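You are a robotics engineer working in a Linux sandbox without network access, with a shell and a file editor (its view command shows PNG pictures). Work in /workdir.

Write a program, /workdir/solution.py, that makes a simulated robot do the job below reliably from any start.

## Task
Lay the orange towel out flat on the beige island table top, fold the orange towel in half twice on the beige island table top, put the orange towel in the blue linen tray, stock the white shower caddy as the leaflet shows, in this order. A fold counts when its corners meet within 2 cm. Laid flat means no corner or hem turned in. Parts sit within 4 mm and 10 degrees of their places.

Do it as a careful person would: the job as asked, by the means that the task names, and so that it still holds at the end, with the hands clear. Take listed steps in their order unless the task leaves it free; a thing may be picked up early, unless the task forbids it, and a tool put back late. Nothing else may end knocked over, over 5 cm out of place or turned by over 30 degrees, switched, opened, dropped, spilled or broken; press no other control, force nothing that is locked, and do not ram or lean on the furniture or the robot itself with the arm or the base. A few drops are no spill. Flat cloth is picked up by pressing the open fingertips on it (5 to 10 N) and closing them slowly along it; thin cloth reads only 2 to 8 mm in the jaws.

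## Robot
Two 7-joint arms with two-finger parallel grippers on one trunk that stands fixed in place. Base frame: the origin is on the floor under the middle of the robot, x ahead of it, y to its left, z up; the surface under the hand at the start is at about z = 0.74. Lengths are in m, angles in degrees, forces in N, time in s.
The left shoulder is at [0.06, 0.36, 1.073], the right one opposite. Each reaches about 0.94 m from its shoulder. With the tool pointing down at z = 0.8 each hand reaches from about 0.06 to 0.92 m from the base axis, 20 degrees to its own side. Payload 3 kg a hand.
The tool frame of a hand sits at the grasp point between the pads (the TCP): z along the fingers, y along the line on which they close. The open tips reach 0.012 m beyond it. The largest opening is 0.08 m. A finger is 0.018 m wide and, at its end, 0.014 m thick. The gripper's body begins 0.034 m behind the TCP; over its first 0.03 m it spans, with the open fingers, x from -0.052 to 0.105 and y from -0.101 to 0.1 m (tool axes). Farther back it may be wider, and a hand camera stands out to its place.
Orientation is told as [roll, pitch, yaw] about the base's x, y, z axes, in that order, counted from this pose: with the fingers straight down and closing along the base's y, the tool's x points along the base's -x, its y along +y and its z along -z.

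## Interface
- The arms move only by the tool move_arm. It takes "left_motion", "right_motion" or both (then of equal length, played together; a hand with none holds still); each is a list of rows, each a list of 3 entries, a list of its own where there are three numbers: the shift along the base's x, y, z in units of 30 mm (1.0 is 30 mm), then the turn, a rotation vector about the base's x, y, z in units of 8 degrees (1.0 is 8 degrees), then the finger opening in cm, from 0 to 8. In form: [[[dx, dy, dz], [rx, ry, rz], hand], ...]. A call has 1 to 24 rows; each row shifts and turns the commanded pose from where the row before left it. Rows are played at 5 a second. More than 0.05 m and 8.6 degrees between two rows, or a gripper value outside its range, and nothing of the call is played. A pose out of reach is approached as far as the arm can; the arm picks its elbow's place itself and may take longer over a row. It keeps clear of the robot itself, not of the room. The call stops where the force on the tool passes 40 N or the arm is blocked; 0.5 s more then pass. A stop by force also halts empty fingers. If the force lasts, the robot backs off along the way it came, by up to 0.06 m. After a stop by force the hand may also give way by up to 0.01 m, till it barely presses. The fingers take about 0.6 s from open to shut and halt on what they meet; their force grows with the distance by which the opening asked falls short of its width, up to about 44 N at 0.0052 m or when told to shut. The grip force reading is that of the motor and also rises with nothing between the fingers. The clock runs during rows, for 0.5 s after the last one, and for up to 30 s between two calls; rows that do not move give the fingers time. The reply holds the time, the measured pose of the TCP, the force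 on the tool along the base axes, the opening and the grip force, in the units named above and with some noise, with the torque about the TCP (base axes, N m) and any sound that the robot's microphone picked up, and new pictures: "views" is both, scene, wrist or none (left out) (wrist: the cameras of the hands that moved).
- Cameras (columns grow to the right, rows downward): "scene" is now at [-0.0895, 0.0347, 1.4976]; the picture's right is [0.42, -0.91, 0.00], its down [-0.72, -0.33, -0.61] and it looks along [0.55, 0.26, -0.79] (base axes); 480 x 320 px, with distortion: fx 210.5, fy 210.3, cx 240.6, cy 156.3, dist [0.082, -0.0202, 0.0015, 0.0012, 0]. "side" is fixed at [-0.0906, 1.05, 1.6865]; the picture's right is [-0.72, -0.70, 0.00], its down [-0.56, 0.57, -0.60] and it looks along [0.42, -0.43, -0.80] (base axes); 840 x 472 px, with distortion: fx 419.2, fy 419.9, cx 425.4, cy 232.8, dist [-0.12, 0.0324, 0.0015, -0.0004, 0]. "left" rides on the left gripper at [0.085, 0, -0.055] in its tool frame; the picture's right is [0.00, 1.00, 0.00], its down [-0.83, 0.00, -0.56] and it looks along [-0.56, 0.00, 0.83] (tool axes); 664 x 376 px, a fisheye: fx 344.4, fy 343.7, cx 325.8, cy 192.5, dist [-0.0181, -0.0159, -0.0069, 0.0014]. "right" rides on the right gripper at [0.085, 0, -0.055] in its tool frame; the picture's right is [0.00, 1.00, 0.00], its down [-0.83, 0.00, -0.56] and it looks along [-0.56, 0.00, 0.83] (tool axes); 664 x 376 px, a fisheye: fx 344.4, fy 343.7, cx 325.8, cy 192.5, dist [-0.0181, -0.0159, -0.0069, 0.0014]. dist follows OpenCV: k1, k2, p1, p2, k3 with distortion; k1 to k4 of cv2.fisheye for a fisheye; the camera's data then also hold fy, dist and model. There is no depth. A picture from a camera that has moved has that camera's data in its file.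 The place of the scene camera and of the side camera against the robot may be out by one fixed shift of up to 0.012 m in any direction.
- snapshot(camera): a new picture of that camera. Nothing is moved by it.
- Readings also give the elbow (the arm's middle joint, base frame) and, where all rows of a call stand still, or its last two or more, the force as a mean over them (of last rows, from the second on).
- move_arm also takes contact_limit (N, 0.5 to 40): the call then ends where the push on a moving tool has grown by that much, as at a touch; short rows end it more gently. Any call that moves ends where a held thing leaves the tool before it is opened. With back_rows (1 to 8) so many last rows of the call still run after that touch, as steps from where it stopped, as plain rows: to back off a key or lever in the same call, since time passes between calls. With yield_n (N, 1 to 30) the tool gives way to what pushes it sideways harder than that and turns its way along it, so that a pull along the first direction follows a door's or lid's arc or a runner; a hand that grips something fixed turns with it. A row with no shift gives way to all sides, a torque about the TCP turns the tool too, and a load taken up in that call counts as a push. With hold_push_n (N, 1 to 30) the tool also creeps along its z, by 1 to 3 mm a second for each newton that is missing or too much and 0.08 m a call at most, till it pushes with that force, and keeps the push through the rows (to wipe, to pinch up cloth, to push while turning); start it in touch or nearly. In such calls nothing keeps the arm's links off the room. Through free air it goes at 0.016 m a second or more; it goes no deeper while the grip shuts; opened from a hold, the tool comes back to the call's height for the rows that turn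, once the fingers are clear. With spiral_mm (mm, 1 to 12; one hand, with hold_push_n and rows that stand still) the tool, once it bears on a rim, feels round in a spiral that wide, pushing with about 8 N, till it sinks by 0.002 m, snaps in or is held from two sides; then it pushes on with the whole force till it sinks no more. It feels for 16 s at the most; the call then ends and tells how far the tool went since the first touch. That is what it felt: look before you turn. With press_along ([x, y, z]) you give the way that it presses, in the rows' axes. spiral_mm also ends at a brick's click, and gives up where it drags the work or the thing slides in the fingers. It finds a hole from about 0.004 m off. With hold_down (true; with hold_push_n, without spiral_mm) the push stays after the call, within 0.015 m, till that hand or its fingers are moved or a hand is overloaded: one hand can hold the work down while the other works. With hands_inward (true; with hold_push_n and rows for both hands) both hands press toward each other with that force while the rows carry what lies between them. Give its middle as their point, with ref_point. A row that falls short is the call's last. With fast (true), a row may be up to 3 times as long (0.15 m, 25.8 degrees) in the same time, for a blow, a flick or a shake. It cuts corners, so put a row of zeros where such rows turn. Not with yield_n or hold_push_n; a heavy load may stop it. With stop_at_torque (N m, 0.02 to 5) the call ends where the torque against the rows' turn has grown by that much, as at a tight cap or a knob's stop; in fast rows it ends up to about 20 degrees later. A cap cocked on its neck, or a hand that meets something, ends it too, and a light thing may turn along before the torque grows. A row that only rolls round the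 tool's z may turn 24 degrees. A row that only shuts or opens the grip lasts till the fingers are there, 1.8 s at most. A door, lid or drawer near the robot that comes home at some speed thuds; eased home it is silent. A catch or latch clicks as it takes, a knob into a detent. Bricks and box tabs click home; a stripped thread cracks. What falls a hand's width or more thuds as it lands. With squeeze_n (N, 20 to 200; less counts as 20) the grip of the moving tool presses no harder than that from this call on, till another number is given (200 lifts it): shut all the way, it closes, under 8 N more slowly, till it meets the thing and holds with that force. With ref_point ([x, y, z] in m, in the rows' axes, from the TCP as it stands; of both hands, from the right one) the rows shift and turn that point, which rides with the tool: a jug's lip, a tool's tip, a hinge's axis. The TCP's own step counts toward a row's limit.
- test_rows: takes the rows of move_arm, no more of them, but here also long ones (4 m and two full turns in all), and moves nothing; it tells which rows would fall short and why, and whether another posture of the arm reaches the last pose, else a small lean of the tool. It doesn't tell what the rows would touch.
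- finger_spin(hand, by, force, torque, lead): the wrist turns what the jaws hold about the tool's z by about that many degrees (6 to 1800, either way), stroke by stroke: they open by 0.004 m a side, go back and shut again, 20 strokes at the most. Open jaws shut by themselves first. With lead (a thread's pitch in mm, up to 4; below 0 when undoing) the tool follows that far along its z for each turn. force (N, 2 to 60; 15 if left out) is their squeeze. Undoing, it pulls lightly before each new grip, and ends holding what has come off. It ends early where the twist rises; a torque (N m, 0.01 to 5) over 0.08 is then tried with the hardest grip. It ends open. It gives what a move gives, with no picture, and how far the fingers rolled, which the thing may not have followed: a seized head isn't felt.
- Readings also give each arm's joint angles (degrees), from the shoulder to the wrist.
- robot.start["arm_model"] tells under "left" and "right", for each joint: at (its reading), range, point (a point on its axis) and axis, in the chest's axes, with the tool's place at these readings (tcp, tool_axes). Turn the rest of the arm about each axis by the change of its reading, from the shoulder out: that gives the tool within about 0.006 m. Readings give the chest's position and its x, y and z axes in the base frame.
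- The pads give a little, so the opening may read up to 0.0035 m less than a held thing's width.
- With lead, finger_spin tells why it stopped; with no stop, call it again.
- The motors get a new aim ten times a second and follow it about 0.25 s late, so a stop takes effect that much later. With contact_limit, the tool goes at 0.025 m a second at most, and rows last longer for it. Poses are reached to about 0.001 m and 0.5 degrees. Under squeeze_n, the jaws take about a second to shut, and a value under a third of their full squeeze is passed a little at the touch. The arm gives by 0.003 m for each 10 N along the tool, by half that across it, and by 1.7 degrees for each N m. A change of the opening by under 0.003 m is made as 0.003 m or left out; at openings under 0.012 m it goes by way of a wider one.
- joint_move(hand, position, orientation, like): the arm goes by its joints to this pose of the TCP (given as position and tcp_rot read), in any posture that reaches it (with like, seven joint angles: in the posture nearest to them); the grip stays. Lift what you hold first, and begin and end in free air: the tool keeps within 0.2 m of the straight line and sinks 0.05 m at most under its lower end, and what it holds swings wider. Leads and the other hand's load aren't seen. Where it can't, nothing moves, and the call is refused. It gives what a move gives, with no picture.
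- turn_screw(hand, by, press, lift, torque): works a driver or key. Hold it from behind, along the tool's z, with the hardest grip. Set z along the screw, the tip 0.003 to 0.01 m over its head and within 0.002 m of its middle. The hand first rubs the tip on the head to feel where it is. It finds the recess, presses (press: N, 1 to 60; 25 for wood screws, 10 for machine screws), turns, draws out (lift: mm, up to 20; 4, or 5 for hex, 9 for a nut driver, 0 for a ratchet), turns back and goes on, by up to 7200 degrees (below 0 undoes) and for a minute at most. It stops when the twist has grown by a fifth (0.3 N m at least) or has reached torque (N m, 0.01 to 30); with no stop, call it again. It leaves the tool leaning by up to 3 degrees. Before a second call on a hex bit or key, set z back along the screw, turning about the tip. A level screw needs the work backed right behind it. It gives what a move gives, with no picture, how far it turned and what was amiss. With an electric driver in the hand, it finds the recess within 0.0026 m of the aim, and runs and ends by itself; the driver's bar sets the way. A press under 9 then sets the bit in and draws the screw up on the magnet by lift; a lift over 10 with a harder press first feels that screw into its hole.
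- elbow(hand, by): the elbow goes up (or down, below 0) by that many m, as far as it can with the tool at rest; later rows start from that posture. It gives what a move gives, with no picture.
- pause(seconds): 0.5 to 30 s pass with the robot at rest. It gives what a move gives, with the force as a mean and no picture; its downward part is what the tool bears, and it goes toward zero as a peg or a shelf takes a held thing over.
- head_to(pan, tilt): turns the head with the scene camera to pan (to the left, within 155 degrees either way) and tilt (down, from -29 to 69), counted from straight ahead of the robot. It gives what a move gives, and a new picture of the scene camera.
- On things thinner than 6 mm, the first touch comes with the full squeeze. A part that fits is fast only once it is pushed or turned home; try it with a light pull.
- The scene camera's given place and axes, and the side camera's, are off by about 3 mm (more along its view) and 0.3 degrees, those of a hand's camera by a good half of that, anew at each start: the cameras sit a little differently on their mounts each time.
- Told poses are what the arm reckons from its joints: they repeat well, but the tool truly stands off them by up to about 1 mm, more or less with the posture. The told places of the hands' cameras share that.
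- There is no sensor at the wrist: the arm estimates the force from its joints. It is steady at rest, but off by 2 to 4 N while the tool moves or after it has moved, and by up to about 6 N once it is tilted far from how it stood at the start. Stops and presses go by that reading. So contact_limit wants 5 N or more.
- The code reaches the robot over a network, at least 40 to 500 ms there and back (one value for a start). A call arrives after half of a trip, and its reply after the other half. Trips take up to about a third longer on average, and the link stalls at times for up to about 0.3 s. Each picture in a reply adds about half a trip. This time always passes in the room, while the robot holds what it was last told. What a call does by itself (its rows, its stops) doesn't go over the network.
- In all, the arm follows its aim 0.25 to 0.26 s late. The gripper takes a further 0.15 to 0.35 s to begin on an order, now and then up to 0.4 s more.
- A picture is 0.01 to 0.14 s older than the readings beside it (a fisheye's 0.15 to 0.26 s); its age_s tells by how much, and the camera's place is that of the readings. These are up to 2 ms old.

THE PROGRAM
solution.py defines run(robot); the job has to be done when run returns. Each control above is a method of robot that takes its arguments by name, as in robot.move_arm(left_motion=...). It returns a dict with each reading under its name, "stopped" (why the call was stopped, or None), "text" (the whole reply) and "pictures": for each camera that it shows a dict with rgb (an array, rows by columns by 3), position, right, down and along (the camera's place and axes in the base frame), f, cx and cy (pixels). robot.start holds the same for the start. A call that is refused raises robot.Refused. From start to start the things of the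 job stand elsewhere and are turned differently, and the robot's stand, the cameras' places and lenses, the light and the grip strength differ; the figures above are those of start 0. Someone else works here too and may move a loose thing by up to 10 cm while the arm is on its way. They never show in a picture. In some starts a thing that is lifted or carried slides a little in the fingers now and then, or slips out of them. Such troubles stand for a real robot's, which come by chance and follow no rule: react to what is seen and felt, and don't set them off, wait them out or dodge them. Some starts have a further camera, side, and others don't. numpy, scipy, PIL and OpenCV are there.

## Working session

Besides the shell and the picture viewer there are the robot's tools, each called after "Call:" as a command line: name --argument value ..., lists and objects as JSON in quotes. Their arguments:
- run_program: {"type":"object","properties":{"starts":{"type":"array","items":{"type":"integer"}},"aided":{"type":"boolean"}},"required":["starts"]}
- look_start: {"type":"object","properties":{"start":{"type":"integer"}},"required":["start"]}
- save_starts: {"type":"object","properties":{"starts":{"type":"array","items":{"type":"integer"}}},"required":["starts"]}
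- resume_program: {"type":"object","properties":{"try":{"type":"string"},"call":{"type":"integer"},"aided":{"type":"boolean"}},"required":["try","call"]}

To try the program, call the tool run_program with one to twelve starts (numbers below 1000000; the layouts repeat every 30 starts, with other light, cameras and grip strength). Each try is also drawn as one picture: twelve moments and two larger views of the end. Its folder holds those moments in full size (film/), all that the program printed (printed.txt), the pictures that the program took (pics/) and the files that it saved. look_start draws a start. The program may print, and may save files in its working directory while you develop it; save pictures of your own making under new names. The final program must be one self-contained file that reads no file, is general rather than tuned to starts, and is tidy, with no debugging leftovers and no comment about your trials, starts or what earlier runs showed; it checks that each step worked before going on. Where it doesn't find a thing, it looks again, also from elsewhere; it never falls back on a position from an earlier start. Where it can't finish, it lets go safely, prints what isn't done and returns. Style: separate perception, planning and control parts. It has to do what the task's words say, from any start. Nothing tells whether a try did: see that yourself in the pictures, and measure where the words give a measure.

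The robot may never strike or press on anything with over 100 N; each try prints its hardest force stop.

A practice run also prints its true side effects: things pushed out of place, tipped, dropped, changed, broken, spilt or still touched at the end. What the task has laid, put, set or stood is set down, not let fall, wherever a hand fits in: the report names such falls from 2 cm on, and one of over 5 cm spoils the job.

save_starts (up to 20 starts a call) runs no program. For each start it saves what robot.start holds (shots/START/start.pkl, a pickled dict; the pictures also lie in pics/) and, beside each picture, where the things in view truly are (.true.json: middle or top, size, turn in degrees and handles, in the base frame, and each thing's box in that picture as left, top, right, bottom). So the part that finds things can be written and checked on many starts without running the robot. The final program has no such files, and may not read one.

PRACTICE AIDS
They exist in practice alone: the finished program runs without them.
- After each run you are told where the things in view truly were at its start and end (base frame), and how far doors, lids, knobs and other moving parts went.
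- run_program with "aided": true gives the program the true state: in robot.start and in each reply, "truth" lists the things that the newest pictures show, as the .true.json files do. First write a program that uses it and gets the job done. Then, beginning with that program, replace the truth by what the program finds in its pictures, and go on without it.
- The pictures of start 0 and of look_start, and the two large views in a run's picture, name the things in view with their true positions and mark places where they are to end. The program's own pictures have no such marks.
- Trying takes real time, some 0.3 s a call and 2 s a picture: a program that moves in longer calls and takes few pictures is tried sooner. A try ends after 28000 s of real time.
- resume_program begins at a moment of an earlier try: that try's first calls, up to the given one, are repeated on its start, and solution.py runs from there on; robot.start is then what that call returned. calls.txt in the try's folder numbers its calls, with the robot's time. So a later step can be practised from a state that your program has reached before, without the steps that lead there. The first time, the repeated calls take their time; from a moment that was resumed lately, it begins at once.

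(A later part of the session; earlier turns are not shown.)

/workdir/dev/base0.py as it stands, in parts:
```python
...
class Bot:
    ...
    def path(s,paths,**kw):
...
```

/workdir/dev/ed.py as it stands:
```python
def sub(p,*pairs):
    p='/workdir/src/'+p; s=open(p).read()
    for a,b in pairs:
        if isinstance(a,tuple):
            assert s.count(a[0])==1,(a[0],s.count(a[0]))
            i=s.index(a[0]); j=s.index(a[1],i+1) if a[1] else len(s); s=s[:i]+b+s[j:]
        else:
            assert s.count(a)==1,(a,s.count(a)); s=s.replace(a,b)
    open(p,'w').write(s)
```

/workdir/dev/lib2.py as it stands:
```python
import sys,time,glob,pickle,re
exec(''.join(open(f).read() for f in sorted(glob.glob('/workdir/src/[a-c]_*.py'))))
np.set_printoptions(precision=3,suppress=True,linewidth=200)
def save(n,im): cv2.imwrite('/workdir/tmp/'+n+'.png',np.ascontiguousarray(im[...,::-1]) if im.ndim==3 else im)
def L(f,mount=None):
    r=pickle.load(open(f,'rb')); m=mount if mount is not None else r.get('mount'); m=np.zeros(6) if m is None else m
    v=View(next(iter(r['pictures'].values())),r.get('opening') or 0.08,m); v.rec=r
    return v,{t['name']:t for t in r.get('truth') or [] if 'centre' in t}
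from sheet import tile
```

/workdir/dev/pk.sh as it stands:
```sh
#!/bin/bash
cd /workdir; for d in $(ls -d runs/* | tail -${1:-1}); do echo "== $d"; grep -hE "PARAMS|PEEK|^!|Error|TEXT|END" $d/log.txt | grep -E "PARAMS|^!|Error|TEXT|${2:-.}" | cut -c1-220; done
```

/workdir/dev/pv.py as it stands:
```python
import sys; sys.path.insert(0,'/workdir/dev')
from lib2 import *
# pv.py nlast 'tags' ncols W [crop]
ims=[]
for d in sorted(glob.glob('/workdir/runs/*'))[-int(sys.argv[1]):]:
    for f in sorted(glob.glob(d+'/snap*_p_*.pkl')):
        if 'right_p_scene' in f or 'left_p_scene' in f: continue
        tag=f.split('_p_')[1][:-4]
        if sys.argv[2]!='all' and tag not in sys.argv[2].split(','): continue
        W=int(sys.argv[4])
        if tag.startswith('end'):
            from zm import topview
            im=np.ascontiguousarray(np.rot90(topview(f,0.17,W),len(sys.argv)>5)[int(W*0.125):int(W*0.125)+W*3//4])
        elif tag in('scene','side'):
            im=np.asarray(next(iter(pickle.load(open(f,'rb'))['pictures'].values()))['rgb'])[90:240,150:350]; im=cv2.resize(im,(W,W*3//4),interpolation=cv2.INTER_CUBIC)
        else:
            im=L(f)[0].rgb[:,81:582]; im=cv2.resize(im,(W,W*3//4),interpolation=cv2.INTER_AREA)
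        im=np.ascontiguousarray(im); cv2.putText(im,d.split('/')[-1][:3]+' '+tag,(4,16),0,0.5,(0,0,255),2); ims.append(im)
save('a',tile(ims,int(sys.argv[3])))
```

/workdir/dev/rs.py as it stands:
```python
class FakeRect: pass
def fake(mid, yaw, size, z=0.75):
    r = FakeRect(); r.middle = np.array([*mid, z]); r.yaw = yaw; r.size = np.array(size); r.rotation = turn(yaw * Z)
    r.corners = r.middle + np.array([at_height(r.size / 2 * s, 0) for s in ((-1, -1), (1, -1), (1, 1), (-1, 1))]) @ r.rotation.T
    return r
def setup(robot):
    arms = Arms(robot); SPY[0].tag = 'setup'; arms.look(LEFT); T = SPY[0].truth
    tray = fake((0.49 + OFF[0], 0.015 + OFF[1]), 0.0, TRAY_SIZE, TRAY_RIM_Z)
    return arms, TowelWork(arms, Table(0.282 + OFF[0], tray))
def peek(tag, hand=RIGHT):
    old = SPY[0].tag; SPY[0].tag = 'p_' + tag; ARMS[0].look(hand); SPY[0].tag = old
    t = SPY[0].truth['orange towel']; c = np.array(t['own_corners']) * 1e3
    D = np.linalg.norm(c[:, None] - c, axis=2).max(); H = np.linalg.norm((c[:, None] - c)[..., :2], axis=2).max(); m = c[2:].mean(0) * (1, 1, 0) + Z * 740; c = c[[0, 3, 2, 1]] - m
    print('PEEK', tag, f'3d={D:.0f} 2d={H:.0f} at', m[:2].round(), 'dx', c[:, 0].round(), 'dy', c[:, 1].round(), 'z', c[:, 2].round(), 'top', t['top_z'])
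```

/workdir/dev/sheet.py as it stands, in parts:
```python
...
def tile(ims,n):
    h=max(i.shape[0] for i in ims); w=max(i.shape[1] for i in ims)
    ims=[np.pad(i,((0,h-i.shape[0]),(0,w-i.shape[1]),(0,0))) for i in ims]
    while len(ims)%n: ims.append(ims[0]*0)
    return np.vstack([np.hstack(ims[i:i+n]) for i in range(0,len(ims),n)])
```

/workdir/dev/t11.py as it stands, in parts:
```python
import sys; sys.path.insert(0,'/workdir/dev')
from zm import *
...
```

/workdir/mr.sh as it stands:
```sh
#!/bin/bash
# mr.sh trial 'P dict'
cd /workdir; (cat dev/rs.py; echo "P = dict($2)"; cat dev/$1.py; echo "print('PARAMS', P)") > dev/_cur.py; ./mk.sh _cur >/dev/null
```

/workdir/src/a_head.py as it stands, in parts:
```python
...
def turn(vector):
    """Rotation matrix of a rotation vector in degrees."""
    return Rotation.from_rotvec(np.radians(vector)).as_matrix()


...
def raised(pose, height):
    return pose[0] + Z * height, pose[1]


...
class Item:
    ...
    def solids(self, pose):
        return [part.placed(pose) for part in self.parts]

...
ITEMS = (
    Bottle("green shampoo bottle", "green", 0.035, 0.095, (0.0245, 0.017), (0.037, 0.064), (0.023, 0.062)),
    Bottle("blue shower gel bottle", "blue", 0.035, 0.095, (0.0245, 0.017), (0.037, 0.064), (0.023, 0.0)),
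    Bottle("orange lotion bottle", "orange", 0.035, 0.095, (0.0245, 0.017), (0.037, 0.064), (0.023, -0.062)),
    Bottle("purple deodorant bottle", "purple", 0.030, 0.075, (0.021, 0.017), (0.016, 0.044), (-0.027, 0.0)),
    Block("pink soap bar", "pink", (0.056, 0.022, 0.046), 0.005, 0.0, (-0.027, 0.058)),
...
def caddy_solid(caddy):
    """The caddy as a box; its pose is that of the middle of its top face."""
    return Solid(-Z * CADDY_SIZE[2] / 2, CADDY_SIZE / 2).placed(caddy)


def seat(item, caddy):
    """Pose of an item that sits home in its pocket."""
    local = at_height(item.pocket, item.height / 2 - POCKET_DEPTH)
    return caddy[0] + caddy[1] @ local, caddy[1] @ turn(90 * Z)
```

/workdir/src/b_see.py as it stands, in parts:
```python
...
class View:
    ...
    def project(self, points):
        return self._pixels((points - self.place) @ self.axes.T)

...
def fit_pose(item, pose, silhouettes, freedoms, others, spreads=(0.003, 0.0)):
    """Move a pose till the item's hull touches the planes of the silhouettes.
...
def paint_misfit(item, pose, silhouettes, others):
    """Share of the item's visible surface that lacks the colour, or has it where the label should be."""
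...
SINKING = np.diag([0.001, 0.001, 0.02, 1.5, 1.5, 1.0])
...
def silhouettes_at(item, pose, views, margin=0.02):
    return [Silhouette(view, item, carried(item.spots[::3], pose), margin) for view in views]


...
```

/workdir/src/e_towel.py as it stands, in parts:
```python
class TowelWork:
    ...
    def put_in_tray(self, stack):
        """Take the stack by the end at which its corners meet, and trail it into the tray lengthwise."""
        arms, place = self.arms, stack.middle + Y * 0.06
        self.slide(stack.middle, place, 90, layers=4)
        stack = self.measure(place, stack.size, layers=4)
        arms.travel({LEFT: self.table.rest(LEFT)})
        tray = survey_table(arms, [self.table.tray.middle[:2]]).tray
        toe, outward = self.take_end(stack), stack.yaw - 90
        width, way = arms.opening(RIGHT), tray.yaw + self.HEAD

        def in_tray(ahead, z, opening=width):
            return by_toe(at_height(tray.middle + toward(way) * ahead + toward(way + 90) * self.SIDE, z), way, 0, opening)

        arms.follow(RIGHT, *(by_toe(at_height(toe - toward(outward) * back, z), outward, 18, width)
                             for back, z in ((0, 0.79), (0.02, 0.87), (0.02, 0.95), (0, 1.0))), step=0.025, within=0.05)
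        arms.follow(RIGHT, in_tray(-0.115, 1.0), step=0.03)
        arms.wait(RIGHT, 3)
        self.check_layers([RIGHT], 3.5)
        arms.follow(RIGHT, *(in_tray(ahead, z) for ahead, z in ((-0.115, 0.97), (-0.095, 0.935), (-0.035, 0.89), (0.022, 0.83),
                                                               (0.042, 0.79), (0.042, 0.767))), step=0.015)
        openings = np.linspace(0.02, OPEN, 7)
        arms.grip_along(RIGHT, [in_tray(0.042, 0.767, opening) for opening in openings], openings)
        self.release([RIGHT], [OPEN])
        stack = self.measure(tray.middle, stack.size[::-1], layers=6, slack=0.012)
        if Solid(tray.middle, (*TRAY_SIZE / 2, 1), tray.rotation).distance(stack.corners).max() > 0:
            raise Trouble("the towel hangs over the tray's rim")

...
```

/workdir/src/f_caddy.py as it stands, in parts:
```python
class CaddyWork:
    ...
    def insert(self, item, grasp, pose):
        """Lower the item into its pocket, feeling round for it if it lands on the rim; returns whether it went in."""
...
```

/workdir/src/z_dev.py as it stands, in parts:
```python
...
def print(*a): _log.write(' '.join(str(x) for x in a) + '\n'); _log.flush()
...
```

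Call:
resume_program --try "050_start180" --call 135 --aided true

```text
start 180: the program ran to its end; ended at 286 s after 31 calls; force stops 0; side effects: none; picture: runs/070_start180/film.png
truly, at the start (base frame, m): orange towel middle [0.525, 0.354, 0.763], its own corners [[0.516, 0.32, 0.742], [0.643, 0.255, 0.752], [0.636, 0.3, 0.773], [0.398, 0.368, 0.743]], 24% lying open; beige island table top top [0.674, 0.485, 0.74], turned -90.0 degrees; blue linen tray top [0.49, 0.015, 0.744], turned -90.0 degrees; green shampoo bottle middle [0.498, 0.566, 0.797], turned -45.0 degrees; blue shower gel bottle middle [0.416, 0.884, 0.757], turned -179.0 degrees; orange lotion bottle middle [0.384, 0.648, 0.797], turned -7.0 degrees; purple deodorant bottle middle [0.331, 0.735, 0.787], turned 111.0 degrees; pink soap bar middle [0.354, 0.837, 0.769], turned -70.0 degrees; yellow nail brush middle [0.326, 0.61, 0.773], turned -104.0 degrees; blue linen tray middle [0.49, 0.015, 0.757], turned -90.0 degrees
truly, at the end (base frame, m): orange towel middle [0.487, 0.006, 0.758], its own corners [[0.585, -0.062, 0.747], [0.598, -0.06, 0.761], [0.592, -0.069, 0.758], [0.595, -0.067, 0.752]], 27% lying open; beige island table top top [0.674, 0.485, 0.74], turned -90.0 degrees; blue linen tray top [0.49, 0.015, 0.744], turned -90.0 degrees; green shampoo bottle middle [0.498, 0.566, 0.797], turned -45.0 degrees; blue shower gel bottle middle [0.416, 0.884, 0.757], turned -179.0 degrees; orange lotion bottle middle [0.384, 0.648, 0.797], turned -7.0 degrees; purple deodorant bottle middle [0.331, 0.735, 0.787], turned 111.0 degrees; pink soap bar middle [0.354, 0.837, 0.769], turned -70.0 degrees; yellow nail brush middle [0.326, 0.61, 0.773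], turned -104.0 degrees; shower stock board middle [0.475, 0.685, 0.745], turned -90.0 degrees; white shower caddy middle [0.561, 0.7, 0.767], turned -90.0 degrees; blue linen tray middle [0.49, 0.015, 0.757], turned -90.0 degrees
```

```bash
cd /workdir; dev/pk.sh 1; python dev/pv.py 1 all 4 400; grep -E '^[<>!]' runs/070*/log.txt | cut -c1-200
```

```text
== runs/070_start180
PARAMS {}
PEEK start 3d=18 2d=15 at [386. 169.] dx [12.  2. -2.  8.] dy [ 0. -2.  2. -4.] z [ 3.  8. 11. 20.] top 0.767
PEEK grip 3d=29 2d=15 at [391. 268.] dx [12.  3. -3.  8.] dy [ 4. -0.  0. -4.] z [ 7. 22. 32. 32.] top 0.792
PEEK grip 3d=19 2d=13 at [594. -68.] dx [-8.  2. -2.  4.] dy [ 6.  1. -1.  8.] z [ 7. 12. 18. 21.] top 0.778
PEEK end 3d=19 2d=13 at [594. -68.] dx [-8.  2. -2.  4.] dy [ 6.  1. -1.  8.] z [ 7. 12. 18. 21.] top 0.778
END 285.7 real=144
> put_in_tray Rect(mid=[0.461 0.288] yaw=0.3 size=[157.808 244.237] ext=[162.262 248.416] gaps=[ 9.078  4.46  10.908  2.529] bulge=7.5 whole=True) real=5
> slide [0.461 0.288 0.752] [0.461 0.348 0.752] 90 layers=4 real=5
> pressing_height 4 real=5
< pressing_height 0.7719
> pressing_height 4 real=5
< pressing_height 0.7719
> measure [0.461 0.348 0.752] [0.158 0.244] layers=4 real=23
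> look [0.461 0.348 0.752] 0.3800 0.7500 real=23
< look Outline(mid=[0.463 0.346] area=0.273 hidden=0)
< measure Rect(mid=[0.462 0.346] yaw=0.1 size=[158.712 245.599] ext=[163.083 248.548] gaps=[ 9.431  3.817 11.157  2.133] bulge=7.8 whole=True)
> take_end Rect(mid=[0.462 0.346] yaw=0.1 size=[158.712 245.599] ext=[163.083 248.548] gaps=[ 9.431  3.817 11.157  2.133] bulge=7.8 whole=True) real=36
> check_layers [right] 3.5000 real=71
> has_layers [right] 3.5000 0.0018 real=71
< has_layers True
< take_end [0.437 0.292 0.756]
> check_layers [right] 3.5000 real=101
> has_layers [right] 3.5000 0.0018 real=101
< has_layers True
> release [right] [0.0800] real=132
> measure [0.492 0.015 0.775] [0.246 0.159] layers=6 slack=0.0120 real=138
> look [0.492 0.015 0.775] 0.3800 0.7540 real=138
< look Outline(mid=[0.483 0.006] area=0.245 hidden=0)
< measure Rect(mid=[0.486 0.005] yaw=1.3 size=[227.181 153.272] ext=[235.692 157.151] gaps=[8.181 7.905 2.994 6.304] bulge=6.7 whole=True)
```

View /workdir/tmp/a.png

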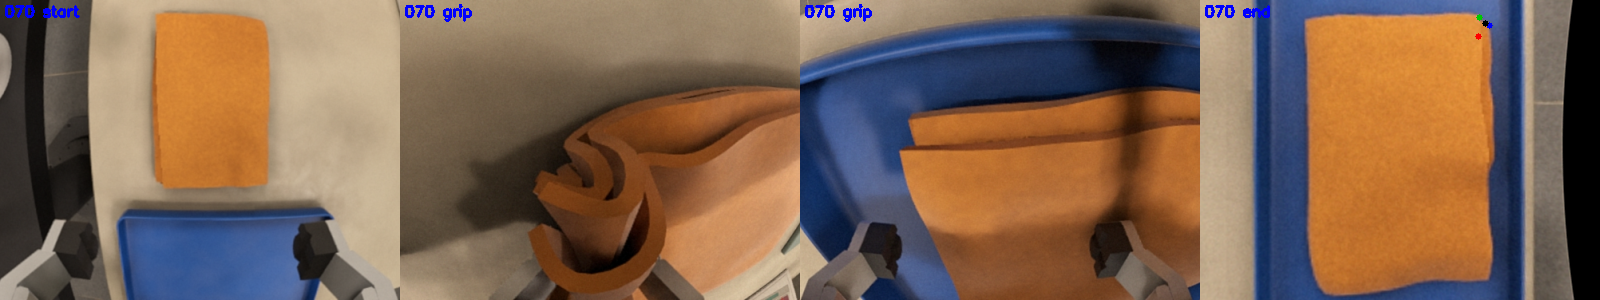

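```bash
cd /workdir; cat > dev/edit1.py <<'E'
import sys; sys.path.insert(0,'/workdir/dev')
from ed import sub
sub('e_towel.py',
 ('in_tray(-0.115, 1.0)', 'in_tray(-0.13, 1.0)'),
 ('''((-0.115, 0.97), (-0.095, 0.935), (-0.035, 0.89), (0.022, 0.83),
                                                               (0.042, 0.79), (0.042, 0.767))''', '''((-0.13, 0.96), (-0.12, 0.935), (-0.06, 0.89), (0.0, 0.83),
                                                               (0.035, 0.79), (0.05, 0.767))'''),
 ('in_tray(0.042, 0.767, opening)', 'in_tray(0.05, 0.767, opening)'))
E
python dev/edit1.py; ./mr.sh r8 ""
```

```text
(no output)
```

Call:
resume_program --try "050_start180" --call 135 --aided true

```text
start 180: the program ran to its end; ended at 284 s after 31 calls; force stops 0; side effects: none; picture: runs/071_start180/film.png
truly, at the start (base frame, m): orange towel middle [0.525, 0.354, 0.763], its own corners [[0.516, 0.32, 0.742], [0.643, 0.255, 0.752], [0.636, 0.3, 0.773], [0.398, 0.368, 0.743]], 24% lying open; beige island table top top [0.674, 0.485, 0.74], turned -90.0 degrees; blue linen tray top [0.49, 0.015, 0.744], turned -90.0 degrees; green shampoo bottle middle [0.498, 0.566, 0.797], turned -45.0 degrees; blue shower gel bottle middle [0.416, 0.884, 0.757], turned -179.0 degrees; orange lotion bottle middle [0.384, 0.648, 0.797], turned -7.0 degrees; purple deodorant bottle middle [0.331, 0.735, 0.787], turned 111.0 degrees; pink soap bar middle [0.354, 0.837, 0.769], turned -70.0 degrees; yellow nail brush middle [0.326, 0.61, 0.773], turned -104.0 degrees; blue linen tray middle [0.49, 0.015, 0.757], turned -90.0 degrees
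truly, at the end (base frame, m): orange towel middle [0.491, 0.008, 0.757], its own corners [[0.587, -0.062, 0.747], [0.601, -0.06, 0.761], [0.595, -0.071, 0.757], [0.596, -0.068, 0.751]], 26% lying open; beige island table top top [0.674, 0.485, 0.74], turned -90.0 degrees; blue linen tray top [0.49, 0.015, 0.744], turned -90.0 degrees; green shampoo bottle middle [0.498, 0.566, 0.797], turned -45.0 degrees; blue shower gel bottle middle [0.416, 0.884, 0.757], turned -179.0 degrees; orange lotion bottle middle [0.384, 0.648, 0.797], turned -7.0 degrees; purple deodorant bottle middle [0.331, 0.735, 0.787], turned 111.0 degrees; pink soap bar middle [0.354, 0.837, 0.769], turned -70.0 degrees; yellow nail brush middle [0.326, 0.61, 0.773], turned -104.0 degrees; shower stock board middle [0.475, 0.685, 0.745], turned -90.0 degrees; white shower caddy middle [0.561, 0.7, 0.767], turned -90.0 degrees; blue linen tray middle [0.49, 0.015, 0.757], turned -90.0 degrees
```

```bash
cd /workdir; dev/pk.sh 1; python dev/pv.py 1 all 4 400; grep -E '^[<>!] measure' runs/071*/log.txt | cut -c1-200
```

```text
== runs/071_start180
PARAMS {}
PEEK start 3d=18 2d=15 at [386. 169.] dx [12.  2. -2.  8.] dy [ 0. -2.  2. -4.] z [ 3.  8. 11. 20.] top 0.767
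PEEK grip 3d=29 2d=16 at [392. 266.] dx [12.  4. -4.  6.] dy [ 4. -0.  0. -2.] z [ 6. 22. 30. 33.] top 0.792
PEEK grip 3d=20 2d=14 at [596. -70.] dx [-8.  0. -0.  6.] dy [ 8.  2. -2. 10.] z [ 7. 11. 17. 21.] top 0.778
PEEK end 3d=20 2d=14 at [596. -70.] dx [-8.  0. -0.  6.] dy [ 8.  2. -2. 10.] z [ 7. 11. 17. 21.] top 0.777
END 283.3 real=183
> measure [0.461 0.348 0.752] [0.158 0.244] layers=4 real=28
< measure Rect(mid=[0.461 0.346] yaw=-0.0 size=[158.343 245.45 ] ext=[163.193 247.406] gaps=[ 9.425  4.029 11.477  2.527] bulge=7.9 whole=True)
> measure [0.492 0.015 0.775] [0.245 0.158] layers=6 slack=0.0120 real=177
< measure Rect(mid=[0.49  0.007] yaw=-2.0 size=[233.494 154.377] ext=[236.892 159.924] gaps=[1.518 8.472 3.997 9.505] bulge=7.0 whole=True)
```

View /workdir/tmp/a.png

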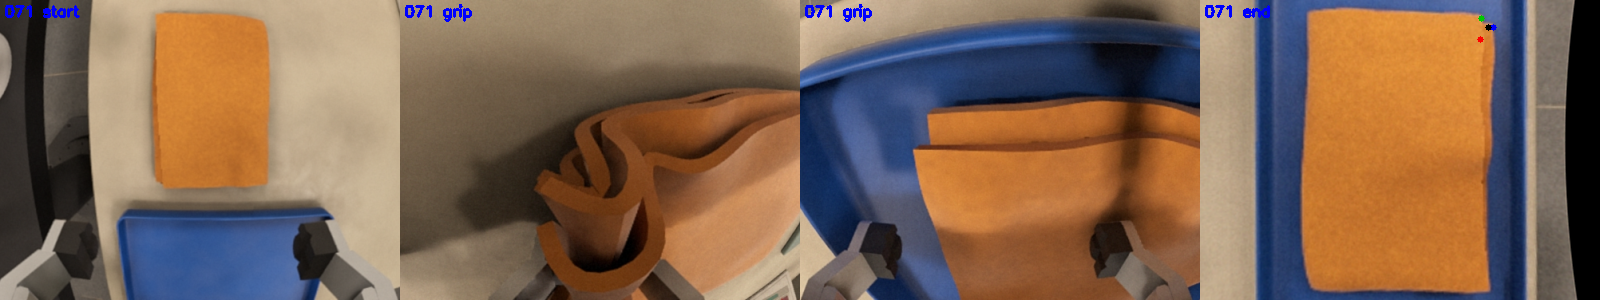

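```bash
cd /workdir; sed -n 80,240p src/f_caddy.py; grep -n -A48 '^def pose_in_pocket' src/b_see.py
```

```text
        for other, pose in self.stock.loose.items():
            near = norm((pose[0] - self.arms.place(LEFT))[:2]) < 0.2
            if other is not item and near and has_left(other, pose, view, self.stock.things(other)):
                raise Trouble(f"the {other.name} is no longer where it was")

    def check_caddy(self, view, hiding):
        stock = self.stock
        fit = fit_caddy(stock.caddy, [view], hiding, self.arms.mounts[LEFT])
        if fit:
            stock.caddy = fit[0]
        elif rims_in_sight(view, stock.caddy, hiding) > 45:
            raise Trouble("the caddy is no longer where it was")

    def note_pocket(self, item, pose, within):
        """Count an item that is seen in its pocket as seated if it sits home, else as loose."""
        if is_home(item, pose, self.stock.caddy, within):
            self.stock.seated.append(item)
        elif pose is not None:
            self.stock.loose[item] = pose

    # ---- Handling ------------------------------------------------------------------------------------

    def go_over(self, pose, points, but=None, **options):
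        """Go to a pose by the lowest clear way; the points are those of the hand and its load."""
        if self.arms.is_wound(LEFT) and norm((self.arms.place(LEFT) - pose[0])[:2]) > 0.06:
            self.arms.unwind(LEFT, eased(LEFT, self.table.spot(0.2, 0.35, 1.02), 0), 1.02)
        path = [self.arms.pose(LEFT)]
        for goal in filter(None, (detour(path[0], pose), pose)):
            path += self.stock.way_over(path[-1], goal, points, but)
        self.arms.follow(LEFT, *path[1:], pose, within=0.01, **options)

    def is_above(self, pose):
        place, rotation = self.arms.pose(LEFT)
        return norm((place - pose[0])[:2]) < 0.006 and norm(turn_between(rotation, pose[1])) < 5

    def in_reach(self, transfers):
        """The first of the transfers that the arm would get through."""
        for transfer in transfers[:5]:
            stops = [raised(pose, height) for pose in (transfer.pick, transfer.drop) for height in (0.08, 0, 0.08)]
            if self.arms.reaches(LEFT, stops):
                return transfer
        return None

    def transfer(self, steps):
        """Carry out the first of the planned steps that is in reach."""
        if self.arms.is_wound(LEFT):
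            self.arms.unwind(LEFT, eased(LEFT, self.table.spot(0.2, 0.35, 0.97), 0))
        for transfers in steps:
            transfer = self.in_reach(transfers)
            if transfer:
                transfer = self.approach(transfer, [each.grasp for each in transfers[:40]])
                self.pick(transfer)
                return self.set_down(transfer)
        raise Trouble("the hand has no room to take the item")

    def approach(self, transfer, shortlist):
        """Measure the item from the side and from above the grasp; returns the transfer for where it truly is."""
        arms, stock, item = self.arms, self.stock, transfer.item
        yaw = lean_and_yaw(LEFT, transfer.pick)[1]
        self.go_over(stock.lookout(item, stock.loose[item], yaw + np.array((-90, -60, 60, 90))), hand_points(OPEN), grip=OPEN)
        views = [self.look()]
        for _ in range(3):
            top = carried(item.skin, stock.loose[item])[:, 2].max()
            self.go_over(raised(transfer.pick, top + 0.04 - transfer.pick[0][2]), hand_points(OPEN), grip=transfer.opening)
            views.append(self.look())
            self.check_scene(views[-1], item)
            pose = refine_item(item, stock.loose[item], views, stock.things(item))
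            if pose is None:
                raise Trouble(f"the {item.name} is not where it was")
            stock.loose[item] = pose
            same = stock.transfers(item, transfer.goals, transfer.cost + 3, [transfer.grasp], transfer.pick[1])
            transfer = same[0] if same else self.in_reach(stock.transfers(item, transfer.goals, among=shortlist))
            if transfer is None:
                break
            if self.is_above(transfer.pick) and arms.grips[LEFT] == transfer.opening:
                return transfer
        raise Trouble(f"the hand has no room to take the {item.name}")

    def pick(self, transfer):
        arms, item, pose = self.arms, transfer.item, transfer.pick
        self.way_back = pose
        arms.follow(LEFT, (at_height(pose[0], arms.place(LEFT)[2] - 0.008), pose[1]))
        if arms.follow(LEFT, pose, step=0.005, contact_limit=7) and arms.place(LEFT)[2] > pose[0][2] + 0.002:
            raise Trouble(f"the hand touched something on its way to the {item.name}")
        arms.fingers([LEFT], [SHUT] * 2)
        if abs(arms.opening(LEFT) + 0.001 - transfer.grasp.width) > 0.004:
            arms.fingers([LEFT], [transfer.opening] * 2)
            raise Trouble(f"the fingers did not close on the {item.name}")

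    def set_down(self, transfer):
        """Carry the item over its goal, see how it sits in the fingers, lower it and let go."""
        arms, stock, (_, item, grasp, _, _, pose, goals) = self.arms, self.stock, transfer
        to_seat = caddy_solid(stock.caddy).distance(at_height(goals[0].pose[0], CADDY_TOP_Z)) < 0.01
        del stock.loose[item]
        for _ in range(6):
            load = carried(item.skin, inverse(grasp.pose))
            hover = raised(pose, (CADDY_TOP_Z if to_seat else TABLE_Z) + 0.02 - carried(load, pose)[:, 2].min())
            self.go_over(hover, np.vstack([hand_points(grasp.width), load]), step=0.035)
            view = self.look()
            held = held_pose(item, compose(arms.pose(LEFT), inverse(grasp.pose)), arms.pose(LEFT), view)
            if held is None:
                raise Trouble(f"the {item.name} has shifted in the fingers")
            grasp = grasp._replace(pose=compose(inverse(held), arms.pose(LEFT)))
            if to_seat:
                self.check_caddy(view, stock.things()[1:] + item.solids(held))
                goals = stock.seats(item)
            self.check_scene(view, item)
            pose = best_pose(item, grasp, goals, DROP_PLAY, stock.obstacles(), present=arms.pose(LEFT)[1])[1]
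            if pose is None:
                raise Trouble(f"the {item.name} sits too badly in the fingers")
            if self.is_above(pose) and (self.insert if to_seat else self.stand)(item, grasp, pose):
                return
        raise Trouble(f"the {item.name} could not be set down in its place")

    def stand(self, item, grasp, pose):
        arms = self.arms
        arms.follow(LEFT, raised(pose, 0.008), raised(pose, 0.005), raised(pose, 0.002), pose, raised(pose, -0.001),
                    step=0.005, contact_limit=7)
        place, rotation = compose(arms.pose(LEFT), inverse(grasp.pose))
        self.stock.loose[item] = resting(item, place, levelled(item, rotation), TABLE_Z)
        self.release(grasp.width + PICK_PLAY)
        return True

    def insert(self, item, grasp, pose):
        """Lower the item into its pocket, feeling round for it if it lands on the rim; returns whether it went in."""
        arms, stock = self.arms, self.stock
        depth = CADDY_TOP_Z - carried(item.skin, compose(pose, inverse(grasp.pose)))[:, 2].min()
        if item.round:
            poses = [raised(pose, depth + height) for height in (0.008, 0.004, 0.002, 0, -0.002, -0.004)] + [pose]
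        else:
            poses = way_in(item, grasp, pose)
        arms.follow(LEFT, poses[0])
        arms.follow(LEFT, *poses[1:], step=0.004, contact_limit=7)
        if arms.place(LEFT)[2] > pose[0][2] + depth - 0.008:
            arms.fingers([LEFT], [SHUT] * 3, hold_push_n=5, spiral_mm=4, press_along=[0, 0, -1])
        if arms.place(LEFT)[2] > pose[0][2] + depth - 0.008 or norm(turn_between(arms.pose(LEFT)[1], pose[1])) > 5:
            arms.follow(LEFT, raised(arms.pose(LEFT), depth + 0.01), step=0.02)
            return False
        self.release(grasp.width + DROP_PLAY)
        self.note_pocket(item, pose_in_pocket(item, stock.caddy, [self.look()], stock.things()) or seat(item, stock.caddy), 0.009)
        return True

    def release(self, opening):
        self.arms.fingers([LEFT], [opening] * 2)
        self.arms.follow(LEFT, raised(self.arms.pose(LEFT), 0.06), step=0.02)

    def let_go(self):
        """Set down on the bare table whatever the hand holds, the way up that it rested before."""
        arms = self.arms
        if not arms.holds(LEFT):
            return arms.follow(LEFT, raised(arms.pose(LEFT), max(0.0, 0.92 - arms.place(LEFT)[2])), within=0.1)
        place, (picked, rotation) = at_height(self.stock.free_spot(None), TABLE_Z + 0.015), self.way_back
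        pose = min(((place, turn(angle * Z) @ rotation) for angle in range(0, 360, 30)), key=effort)
        arms.unwind(LEFT, raised(pose, 0.27), 1.02)
        arms.follow(LEFT, raised(pose, picked[2] + 0.03 - place[2]))
        arms.follow(LEFT, pose, step=0.004, contact_limit=6)
        return self.release(min(OPEN, arms.opening(LEFT) + 0.02))


403:def pose_in_pocket(item, caddy, views, others):
404-    """The pose of an item that stands in its pocket, home or not, upright or cocked; None if it does not show there."""
405-    home = seat(item, caddy)
406-    silhouettes = silhouettes_at(item, raised(home, 0.01), views)
407-    tries = [(raised(home, height), SINKING, 0.0) for height in (0.0, 0.015)]
408-    tries += [((home[0] + Z * 0.015, home[1] @ turn(tilt * Y)), along_axes(COCKING, home[1]), 0.25)
409-              for tilt in (() if item.round else (-25, 25))]
410-    fits = []
411-    for start, freedoms, doubt in tries:
412-        found, misfit = fit_pose(item, start, silhouettes, freedoms, others)
413-        if not doubt or found[0][2] - item.reach_down(found[1]) > CADDY_TOP_Z - POCKET_DEPTH - 0.002:
414-            fits.append((misfit + paint_misfit(item, found, silhouettes, others) + doubt, found))
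415-    misfit, found = min(fits, key=lambda fit: fit[0])
416-    return found if misfit < 0.8 and norm((found[0] - home[0])[:2]) < 0.012 else None
417-
418-
419-def is_home(item, pose, caddy, within):
420-    return pose is not None and pose[0][2] < seat(item, caddy)[0][2] + within and is_upright(pose, 8)
421-
422-
423-def likely_places(item, views, low, high):
424-    """The places that lie close to a patch of the item's colour in the most views."""
425-    points = lattice(np.arange(low[0], high[0], 0.008), np.arange(low[1], high[1], 0.008),
426-                     np.arange(TABLE_Z + 0.012, BOARD_Z + item.height * 0.7, 0.01)).reshape(-1, 3)
427-    scores = np.zeros(len(points))
428-    for view in views:
429-        labels, large = colour_patches(view, item.colour)
430-        apart = view.sample(ndimage.distance_transform_edt(labels == 0), points) * norm(points - view.place) / view.focal[0]
431-        scores += view.sample(view.usable & (1 - large), points) * (np.exp(-(apart / 0.02) ** 2) - 0.25) * labels.any()
432-    places = []
433-    while len(places) < 3 and scores.max() > 1.0:
434-        near = norm(points - points[scores.argmax()]) < 0.06
435-        places.append(points[near & (scores > 0.8 * scores.max())].mean(0))
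436-        scores[near] = 0
437-    return places
438-
439-
440-def find_item(item, views, low, high, others, grounds):
441-    """Search the region for an item in any of the ways in which it can rest; returns the misfit and the pose."""
442-    best = 0.8, None
443-    for place in likely_places(item, views, low, high):
444-        silhouettes = [Silhouette(view, item, place[None], item.height * 0.9) for view in views]
445-        if support(silhouettes) < 2:
446-            continue
447-        fits = []
448-        for rest, ground in itertools.product(item.rests, grounds(place)):
449-            for yaw in range(0, 180 if not item.round else 360 if rest[2, 2] < 0.5 else 1, 45):
450-                start = resting(item, place, turn(yaw * Z) @ rest, ground)
451-                pose, misfit = fit_pose(item, start, silhouettes, SLIDING, others, (0.012, 0.003))
```

```bash
cd /workdir; grep -nE '^(= pose_in|!|Look|Not|> (seat|survey|transfer|is_home|press_home|insert))' runs/044_start199/log.txt | cut -c1-170 | tail -50
```

```text
140:= pose_in_pocket orange None vs true [ 239.3 -121.1    6.5] t0 y-110.0 cpu=0.0
142:= pose_in_pocket purple None vs true [ 177.4 -208.1   38.5] t90 y90.0 cpu=0.0
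144:= pose_in_pocket pink None vs true [149.4 167.9   6. ] t0 y-101.0 cpu=0.1
146:= pose_in_pocket yellow None vs true [227.3  42.9  10. ] t13 y3.0 cpu=0.1
372:> survey real=1268
398:= pose_in_pocket green None vs true [108.5 148.9   6.5] t0 y-62.0 cpu=0.0
400:= pose_in_pocket blue None vs true [ 120.5 -185.1   46.5] t90 y0.0 cpu=0.0
402:= pose_in_pocket orange None vs true [ 239.5 -121.1    6.5] t0 y-110.0 cpu=0.0
404:= pose_in_pocket purple None vs true [ 177.5 -208.1   38.5] t90 y90.0 cpu=0.0
406:= pose_in_pocket pink None vs true [149.5 167.9   6. ] t0 y-101.0 cpu=0.0
408:= pose_in_pocket yellow None vs true [227.5  42.9  10. ] t13 y3.0 cpu=0.1
417:> transfer generator real=1326
456:> insert green G([ 0.   0.  46.5] w=24) P([0.5836, 0.763, 0.85] z=[0.0, 0.0, -1.0] x=165.0) real=1370
466:= pose_in_pocket green h=0.1 z=[0. 0. 1.] vs true [-0.4  1.   0.5] t0 y-62.0 cpu=0.0
469:> transfer generator real=1391
513:> transfer generator real=1457
552:> insert blue G([ 0.   0.  46.5] w=24) P([0.5838, 0.7008, 0.85] z=[-0.0, 0.0, -1.0] x=135.0) real=1498
562:= pose_in_pocket blue h=-1.5 z=[-0.01 -0.01  1.  ] vs true [0.8 0.8 0.5] t0 y-62.0 cpu=0.0
565:> transfer generator real=1515
604:> insert orange G([ 0.   0.  46.5] w=24) P([0.5839, 0.6389, 0.85] z=[-0.0, 0.0, -1.0] x=-164.9) real=1549
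614:= pose_in_pocket orange h=0.9 z=[-0.    0.01  1.  ] vs true [ 0.9 -0.1  0.5] t0 y-107.0 cpu=0.0
617:> transfer generator real=1564
661:> transfer generator real=1620
702:> insert purple G([ 0.   0.  36.5] w=21) P([0.5336, 0.7007, 0.83] z=[-0.0, 0.0, -1.0] x=150.0) real=1666
712:= pose_in_pocket purple h=0.5 z=[-0.   -0.01  1.  ] vs true [0.6 1.7 0.5] t0 y85.0 cpu=0.0
715:> transfer generator real=1686
754:> insert pink G([24. -0. 21.] w=22) P([0.5329, 0.7825, 0.804] z=[0.0, -0.5, -0.87] x=-89.9) real=1730
764:= pose_in_pocket pink h=3.5 z=[-0.  0.  1.] vs true [-0.1  0.5  0. ] t0 y-89.0 cpu=0.0
767:> transfer generator real=1756
806:> insert yellow G([24.  0. 12.] w=20) P([0.5332, 0.6185, 0.805] z=[-0.0, 0.5, -0.87] x=90.1) real=1803
816:= pose_in_pocket yellow h=3.9 z=[ 0.   -0.01  1.  ] vs true [ 0.1 -0.5  0. ] t0 y-90.0 cpu=0.0
822:> survey real=1822
850:= pose_in_pocket green h=-0.4 z=[-0.  0.  1.] vs true [-1.   1.1  0.5] t0 y-62.0 cpu=0.1
852:= pose_in_pocket blue h=-1.5 z=[-0.   -0.01  1.  ] vs true [0.  1.1 0.5] t0 y-62.0 cpu=0.1
854:= pose_in_pocket orange h=-0.7 z=[-0.    0.01  1.  ] vs true [0.1 0.1 0.5] t0 y-107.0 cpu=0.1
856:= pose_in_pocket purple h=1.5 z=[-0.   -0.01  1.  ] vs true [0.  2.  0.5] t0 y85.0 cpu=0.1
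858:= pose_in_pocket pink h=0.8 z=[-0.    0.02  1.  ] vs true [-0.  1.  0.] t0 y-89.0 cpu=0.1
860:= pose_in_pocket yellow None vs true [0.1 0.  0. ] t0 y-90.0 cpu=0.1
863:Looking at the items anew: the yellow nail brush is not to be seen
867:> survey real=1885
895:= pose_in_pocket green h=-0.5 z=[-0. -0.  1.] vs true [-0.9  0.8  0.5] t0 y-62.0 cpu=0.1
897:= pose_in_pocket blue h=-1.6 z=[-0.   -0.01  1.  ] vs true [0.1 0.8 0.5] t0 y-62.0 cpu=0.1
899:= pose_in_pocket orange h=-0.5 z=[-0.01  0.01  1.  ] vs true [ 0.1 -0.2  0.5] t0 y-107.0 cpu=0.1
901:= pose_in_pocket purple h=1.9 z=[-0.   -0.01  1.  ] vs true [0.1 1.8 0.5] t0 y85.0 cpu=0.1
903:= pose_in_pocket pink h=0.7 z=[-0.    0.01  1.  ] vs true [0.1 0.8 0. ] t0 y-89.0 cpu=0.1
905:= pose_in_pocket yellow None vs true [ 0.1 -0.2  0. ] t0 y-90.0 cpu=0.1
909:> transfer generator real=1945
912:! transfer: the hand has no room to take the item
913:Looking at the items anew: the hand has no room to take the item
917:> survey real=1958
```

```bash
cd /workdir; cat dev/lib2.py; sed -n 822,862p runs/044_start199/log.txt | grep -E 'snap|fit_caddy' | cut -c1-200; sed -n 250,402p src/b_see.py
```

```text
import sys,time,glob,pickle,re
exec(''.join(open(f).read() for f in sorted(glob.glob('/workdir/src/[a-c]_*.py'))))
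np.set_printoptions(precision=3,suppress=True,linewidth=200)
def save(n,im): cv2.imwrite('/workdir/tmp/'+n+'.png',np.ascontiguousarray(im[...,::-1]) if im.ndim==3 else im)
def L(f,mount=None):
    r=pickle.load(open(f,'rb')); m=mount if mount is not None else r.get('mount'); m=np.zeros(6) if m is None else m
    v=View(next(iter(r['pictures'].values())),r.get('opening') or 0.08,m); v.rec=r
    return v,{t['name']:t for t in r.get('truth') or [] if 'centre' in t}
from sheet import tile
  363 snap left c_survey
  366 snap left c_survey
  369 snap left c_survey
  372 snap left c_survey
  375 snap left c_survey
  378 snap left c_survey
  381 snap left c_locate_caddy
= fit_caddy P([0.56, 0.7011, 0.784] z=[0.0, 0.0, 1.0] x=0.1) moved [1.3 0.6 0. ] true [0.56, 0.7, 0.767] cpu=0.3

    def __init__(self, view, item, points, margin):
        self.view, self.normals = view, np.empty((0, 3))
        distance = norm(points.mean(0) - view.place)
        labels, self.merged = colour_patches(view, item.colour, distance)
        self.mask = (labels > 0).astype(np.uint8)
        rows, columns = np.nonzero(self.mask)
        rays, index = view.rays(np.stack([columns, rows], -1).astype(float)), labels[rows, columns]
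        close = (rays @ unit(points - view.place).T).max(1) > np.cos(margin / distance)
        rays = rays[(np.bincount(index, close) > 0.6 * np.bincount(index))[index]]
        if len(rays) < 40:
            return
        ahead = unit(rays.mean(0))
        across = unit(np.cross(ahead, view.axes[1]))
        angles = np.radians(np.arange(0, 360, 10.0))[:, None]
        outward = np.cos(angles) * across + np.sin(angles) * np.cross(ahead, across)
        slopes = (rays / (rays @ ahead)[:, None] @ outward.T).max(0) + 0.2 / view.focal[0]
        self.normals = unit(outward - slopes[:, None] * ahead)


def fit_pose(item, pose, silhouettes, freedoms, others, spreads=(0.003, 0.0)):
    """Move a pose till the item's hull touches the planes of the silhouettes.

    Each row of freedoms is a shift and a turn by one standard deviation.  Returns the pose and the
    misfit, from 0 (all planes are touched) to 1.
    """
    amounts, moved, misfit = np.zeros(len(freedoms)), pose, 1.0
    for spread in spreads:
        hull = carried(item.hull, moved)
        hiding = [*others, *(part.placed(moved) for part in item.trim)]
        planes = []
        for silhouette in silhouettes:
            view = silhouette.view
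            normals = silhouette.normals[view.shows(hull, hiding)[(hull @ silhouette.normals.T).argmax(0)]]
            noise = np.full(len(normals), 0.0002 + 0.8 * norm(moved[0] - view.place) / view.focal[0])
            planes.append(np.column_stack([normals, normals @ view.place, noise]))
        planes = np.vstack(planes)
        if len(planes) < 8:
            return moved, 1.0
        normals, offsets, noise = planes[:, :3], planes[:, 3], planes[:, 4]
        for _ in range(6):
            arms = item.hull @ moved[1].T
            arms = arms[(arms @ normals.T).argmax(0)]
            gaps = ((arms + moved[0]) * normals).sum(1) - offsets
            slopes = np.hstack([normals, np.radians(np.cross(arms, normals))]) @ freedoms.T
            weights = 1 / (spread ** 2 + noise ** 2 + gaps ** 2)
            amounts -= np.linalg.solve(slopes.T * weights @ slopes + np.eye(len(amounts)),
                                       slopes.T @ (weights * gaps) + amounts)
            motion = amounts @ freedoms
            moved = pose[0] + motion[:3], turn(motion[3:]) @ pose[1]
        misfit = np.mean(gaps ** 2 / (gaps ** 2 + 4 * noise ** 2))
    return moved, misfit


def paint_misfit(item, pose, silhouettes, others):
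    """Share of the item's visible surface that lacks the colour, or has it where the label should be."""
    spots, normals = carried(item.spots, pose), item.spot_normals @ pose[1].T
    hiding = [*others, *(part.placed(pose) for part in item.trim)]
    wrong = []
    for silhouette in silhouettes:
        view = silhouette.view
        seen = ((unit(view.place - spots) * normals).sum(1) > 0.35) & view.shows(spots, hiding)
        seen &= view.sample(silhouette.merged, spots) < 0.5
        wrong.extend((view.sample(silhouette.mask, spots[seen]) > 0.5) != item.spot_tinted[seen])
    return np.mean(wrong) if wrong else 0.0


def bristle_texture(item, pose, views):
    """How strongly the brightness ripples along the strip where the bristles would be."""
    strip = lattice(np.arange(-0.026, 0.026, 0.0013), [0.0], item.height / 2 - np.array([0.003, 0.005, 0.007]))
    strip = carried(strip[:, 0], pose) + Z * 0.005
    ripples = [np.median(np.abs(np.diff(np.log(view.sample(view.grey, strip).mean(1) + 10), 2)))
               for view in views if view.shows(strip.reshape(-1, 3)).all()]
    return np.mean(ripples) if ripples else 0.0


def is_upright(pose, within=3.0):
    return pose[1][2, 2] > np.cos(np.radians(within))


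def levelled(item, rotation):
    """The nearest rotation in which the item rests on level ground."""
    up = rotation[2]
    if item.round:
        level = Z if up[2] > 0.7 else unit(up * (1, 1, 0))
    else:
        level = np.sign(up) * (np.abs(up) == np.abs(up).max())
    axis = np.cross(rotation @ level, Z)
    return turn(unit(axis) * np.degrees(np.arcsin(norm(axis)))) @ rotation


def resting(item, place, rotation, ground):
    return at_height(place, ground + item.reach_down(rotation)), rotation


SLIDING = np.diag([0.03, 0.03, 0, 0, 0, 30])[[0, 1, 5]]
LEANING = np.diag([0.03, 0.03, 0.002, 10, 10, 30])
SINKING = np.diag([0.001, 0.001, 0.02, 1.5, 1.5, 1.0])
COCKING = np.diag([0.01, 0.001, 0.02, 2.0, 20.0, 1.0])
SLIPPING = np.diag([0.006, 0.0005, 0.006, 0.2, 10.0, 0.2])


def along_axes(freedoms, rotation):
    """Freedoms that are told along the axes of a frame, in the base's axes."""
    return np.hstack([freedoms[:, :3] @ rotation.T, freedoms[:, 3:] @ rotation.T])


def settle(item, pose, silhouettes, others, grounds):
    """The best fit with the item level on one of the grounds, or leaning on the board's edge."""
    rotation = levelled(item, pose[1])
    level, misfit = min((fit_pose(item, resting(item, pose[0], rotation, ground), silhouettes, SLIDING, others)
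                         for ground in grounds), key=lambda fit: fit[1])
    leaning = fit_pose(item, level, silhouettes, LEANING, others)[0]
    leaning, leaning_misfit = fit_pose(item, resting(item, *leaning, TABLE_Z), silhouettes, LEANING, others)
    tilt = norm(turn_between(levelled(item, leaning[1]), leaning[1]))
    proof = 0.06 if not item.round and abs(rotation[2, 1]) < 0.5 else 0.2
    return (leaning, leaning_misfit) if 5 < tilt < 35 and leaning_misfit < misfit - proof else (level, misfit)


def silhouettes_at(item, pose, views, margin=0.02):
    return [Silhouette(view, item, carried(item.spots[::3], pose), margin) for view in views]


def support(silhouettes):
    return sum(len(silhouette.normals) > 0 for silhouette in silhouettes)


def refine_item(item, pose, views, others):
    """The item's pose if the views, and the last one in particular, show it near the given one; else None."""
    silhouettes = silhouettes_at(item, pose, views)
    if pose[0][2] - item.reach_down(pose[1]) > BOARD_Z + 0.003:
        found, misfit = fit_pose(item, pose, silhouettes, LEANING * (1, 1, 3, 0.3, 0.3, 0.1), others)
    else:
        found, misfit = settle(item, pose, silhouettes, others, (TABLE_Z, BOARD_Z))
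    sound = misfit < 0.45 and max(paint_misfit(item, found, some, others) for some in (silhouettes, silhouettes[-1:])) < 0.3
    return found if sound and norm(found[0] - pose[0]) < 0.02 else None


def has_left(item, pose, view, others):
    """Whether the view has the item's place in plain sight, and the item is not there."""
    spots = carried(item.spots[item.spot_tinted], pose)
    return view.shows(spots, others).mean() > 0.8 and view.sample(view.mask(item.colour), spots).mean() < 0.15


def held_pose(item, pose, grip, view):
    """The pose of the item between the fingers: the given one, unless the view shows a slip; None if it shows neither."""
    silhouettes = silhouettes_at(item, pose, [view], 0.025)
    found, misfit = fit_pose(item, pose, silhouettes, along_axes(SLIPPING, grip[1]), [], (0.006, 0.002, 0.0))
    if misfit < 0.35:
        return found if norm(carried(item.skin, found) - carried(item.skin, pose)).max() > 0.009 else pose
    return pose if paint_misfit(item, pose, silhouettes, []) < 0.3 else None
```

```bash
cd /workdir; cat > dev/t12.py <<'E'
import sys; sys.path.insert(0,'/workdir/dev')
from lib2 import *
d='/workdir/runs/044_start199/'
views=[L(glob.glob(d+f'snap_{n}_*')[0])[0] for n in range(363,382,3)]
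caddy=(np.array([0.56,0.7011,0.784]),turn(0.1*Z)); item=ITEMS[5]
others=[caddy_solid(caddy)]+[s for it in ITEMS[:5] for s in it.solids(seat(it,caddy))]
home=seat(item,caddy); sil=silhouettes_at(item,raised(home,0.01),views)
print([len(s.normals) for s in sil])
for h in (0,0.015):
    f,m=fit_pose(item,raised(home,h),sil,SINKING,others); print((f[0]-home[0])*1e3,m,paint_misfit(item,f,sil,others),[round(paint_misfit(item,f,[s],others),2) for s in sil])
ims=[]
for v,s in zip(views,sil):
    im=v.rgb.copy(); c=v.pixels(home[0][None])[0] if hasattr(v,'pixels') else v.project(home[0][None])[0]
    x,y=int(c[0]),int(c[1]); im2=im.copy(); im2[s.mask>0]=(255,0,255)
    for a in (im,im2):
        a=np.pad(a,((60,60),(60,60),(0,0)))[y:y+120,x:x+120]; ims.append(cv2.resize(a,(228,228),interpolation=cv2.INTER_CUBIC))
save('a',tile(ims[::2]+ims[1::2],7))
E
python dev/t12.py; sed -n 1,110p src/b_see.py | grep -n 'def \|HUES\|"yellow"' ; sed -n 222,250p src/b_see.py
```

```text
[0, 36, 36, 36, 36, 36, 36]
[ 0.191  0.343 -1.003] 0.15345162616558608 0.8333333333333334 [0.0, 0.0, np.float64(1.0), np.float64(1.0), np.float64(1.0), np.float64(0.0), 0.0]
[ 0.187  0.345 -0.979] 0.15318313381916893 0.8571428571428571 [0.0, 0.0, np.float64(1.0), np.float64(1.0), np.float64(1.0), np.float64(0.5), 0.0]
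8:           "yellow": (256, 287, 0.33), "orange": (289, 340, 0.30)}
12:def commonest(pairs, guess, reach):
22:    def __init__(self, picture, opening, mount=np.zeros(6), tone=None):
33:    def remount(self, mount):
38:    def _stretch(self, angle):
42:    def _pixels(self, local):
47:    def project(self, points):
50:    def rays(self, pixels):
58:    def on_level(self, pixels, z):
62:    def sample(self, image, points):
67:    def shows(self, points, solids=()):
71:    def _usable(self, opening):
82:    def _measure_colours(self, tone):
95:    def mask(self, colour):
100:    def _mask(self, colour):
107:    def bare_table(self):
110:    def bare_board(self):
def front_edge(view, tray):
    """The x at which the table begins, from the step from the dark floor to the beige top before the tray."""
    front = tray.corners[:, 0].min()
    plan = Plan((front - 0.16, tray.middle[1] - 0.05), (front - 0.008, tray.middle[1] + 0.3), 0.001, TABLE_Z)
    seen = view.sample(view.usable, plan.points) > 0.99
    rises = np.diff(view.sample(view.light, plan.points), axis=0) * (seen[1:] & seen[:-1])
    rises = ndimage.gaussian_filter1d(np.median(rises, 1), 1.5)
    if rises.max() < 0.02:
        raise Trouble("the table's front edge is not in view")
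    return plan.points[rises.argmax(), 0, 0]


# ---- The items for the caddy -------------------------------------------------------------------------

def colour_patches(view, colour, distance=None):
    """The labels of the patches of a colour small enough to be (part of) an item, and the mask of the larger ones."""
    _, labels, stats, centres = cv2.connectedComponentsWithStats(view.mask(colour))
    distance = distance or norm(view.on_level(centres, BOARD_Z + 0.03) - view.place)
    index = np.arange(len(stats), dtype=np.int32)
    large = (stats[:, 2:4].max(1) / view.focal[0] * distance > 0.16) & (index > 0)
    return (index * (~large & (stats[:, 4] >= 12))).take(labels), large.astype(np.uint8).take(labels)


class Silhouette:
    """An item's coloured part in one view, as planes through the camera that touch it all round.

    It is made of the patches that lie mostly within a margin of where the given points appear.
    """
```

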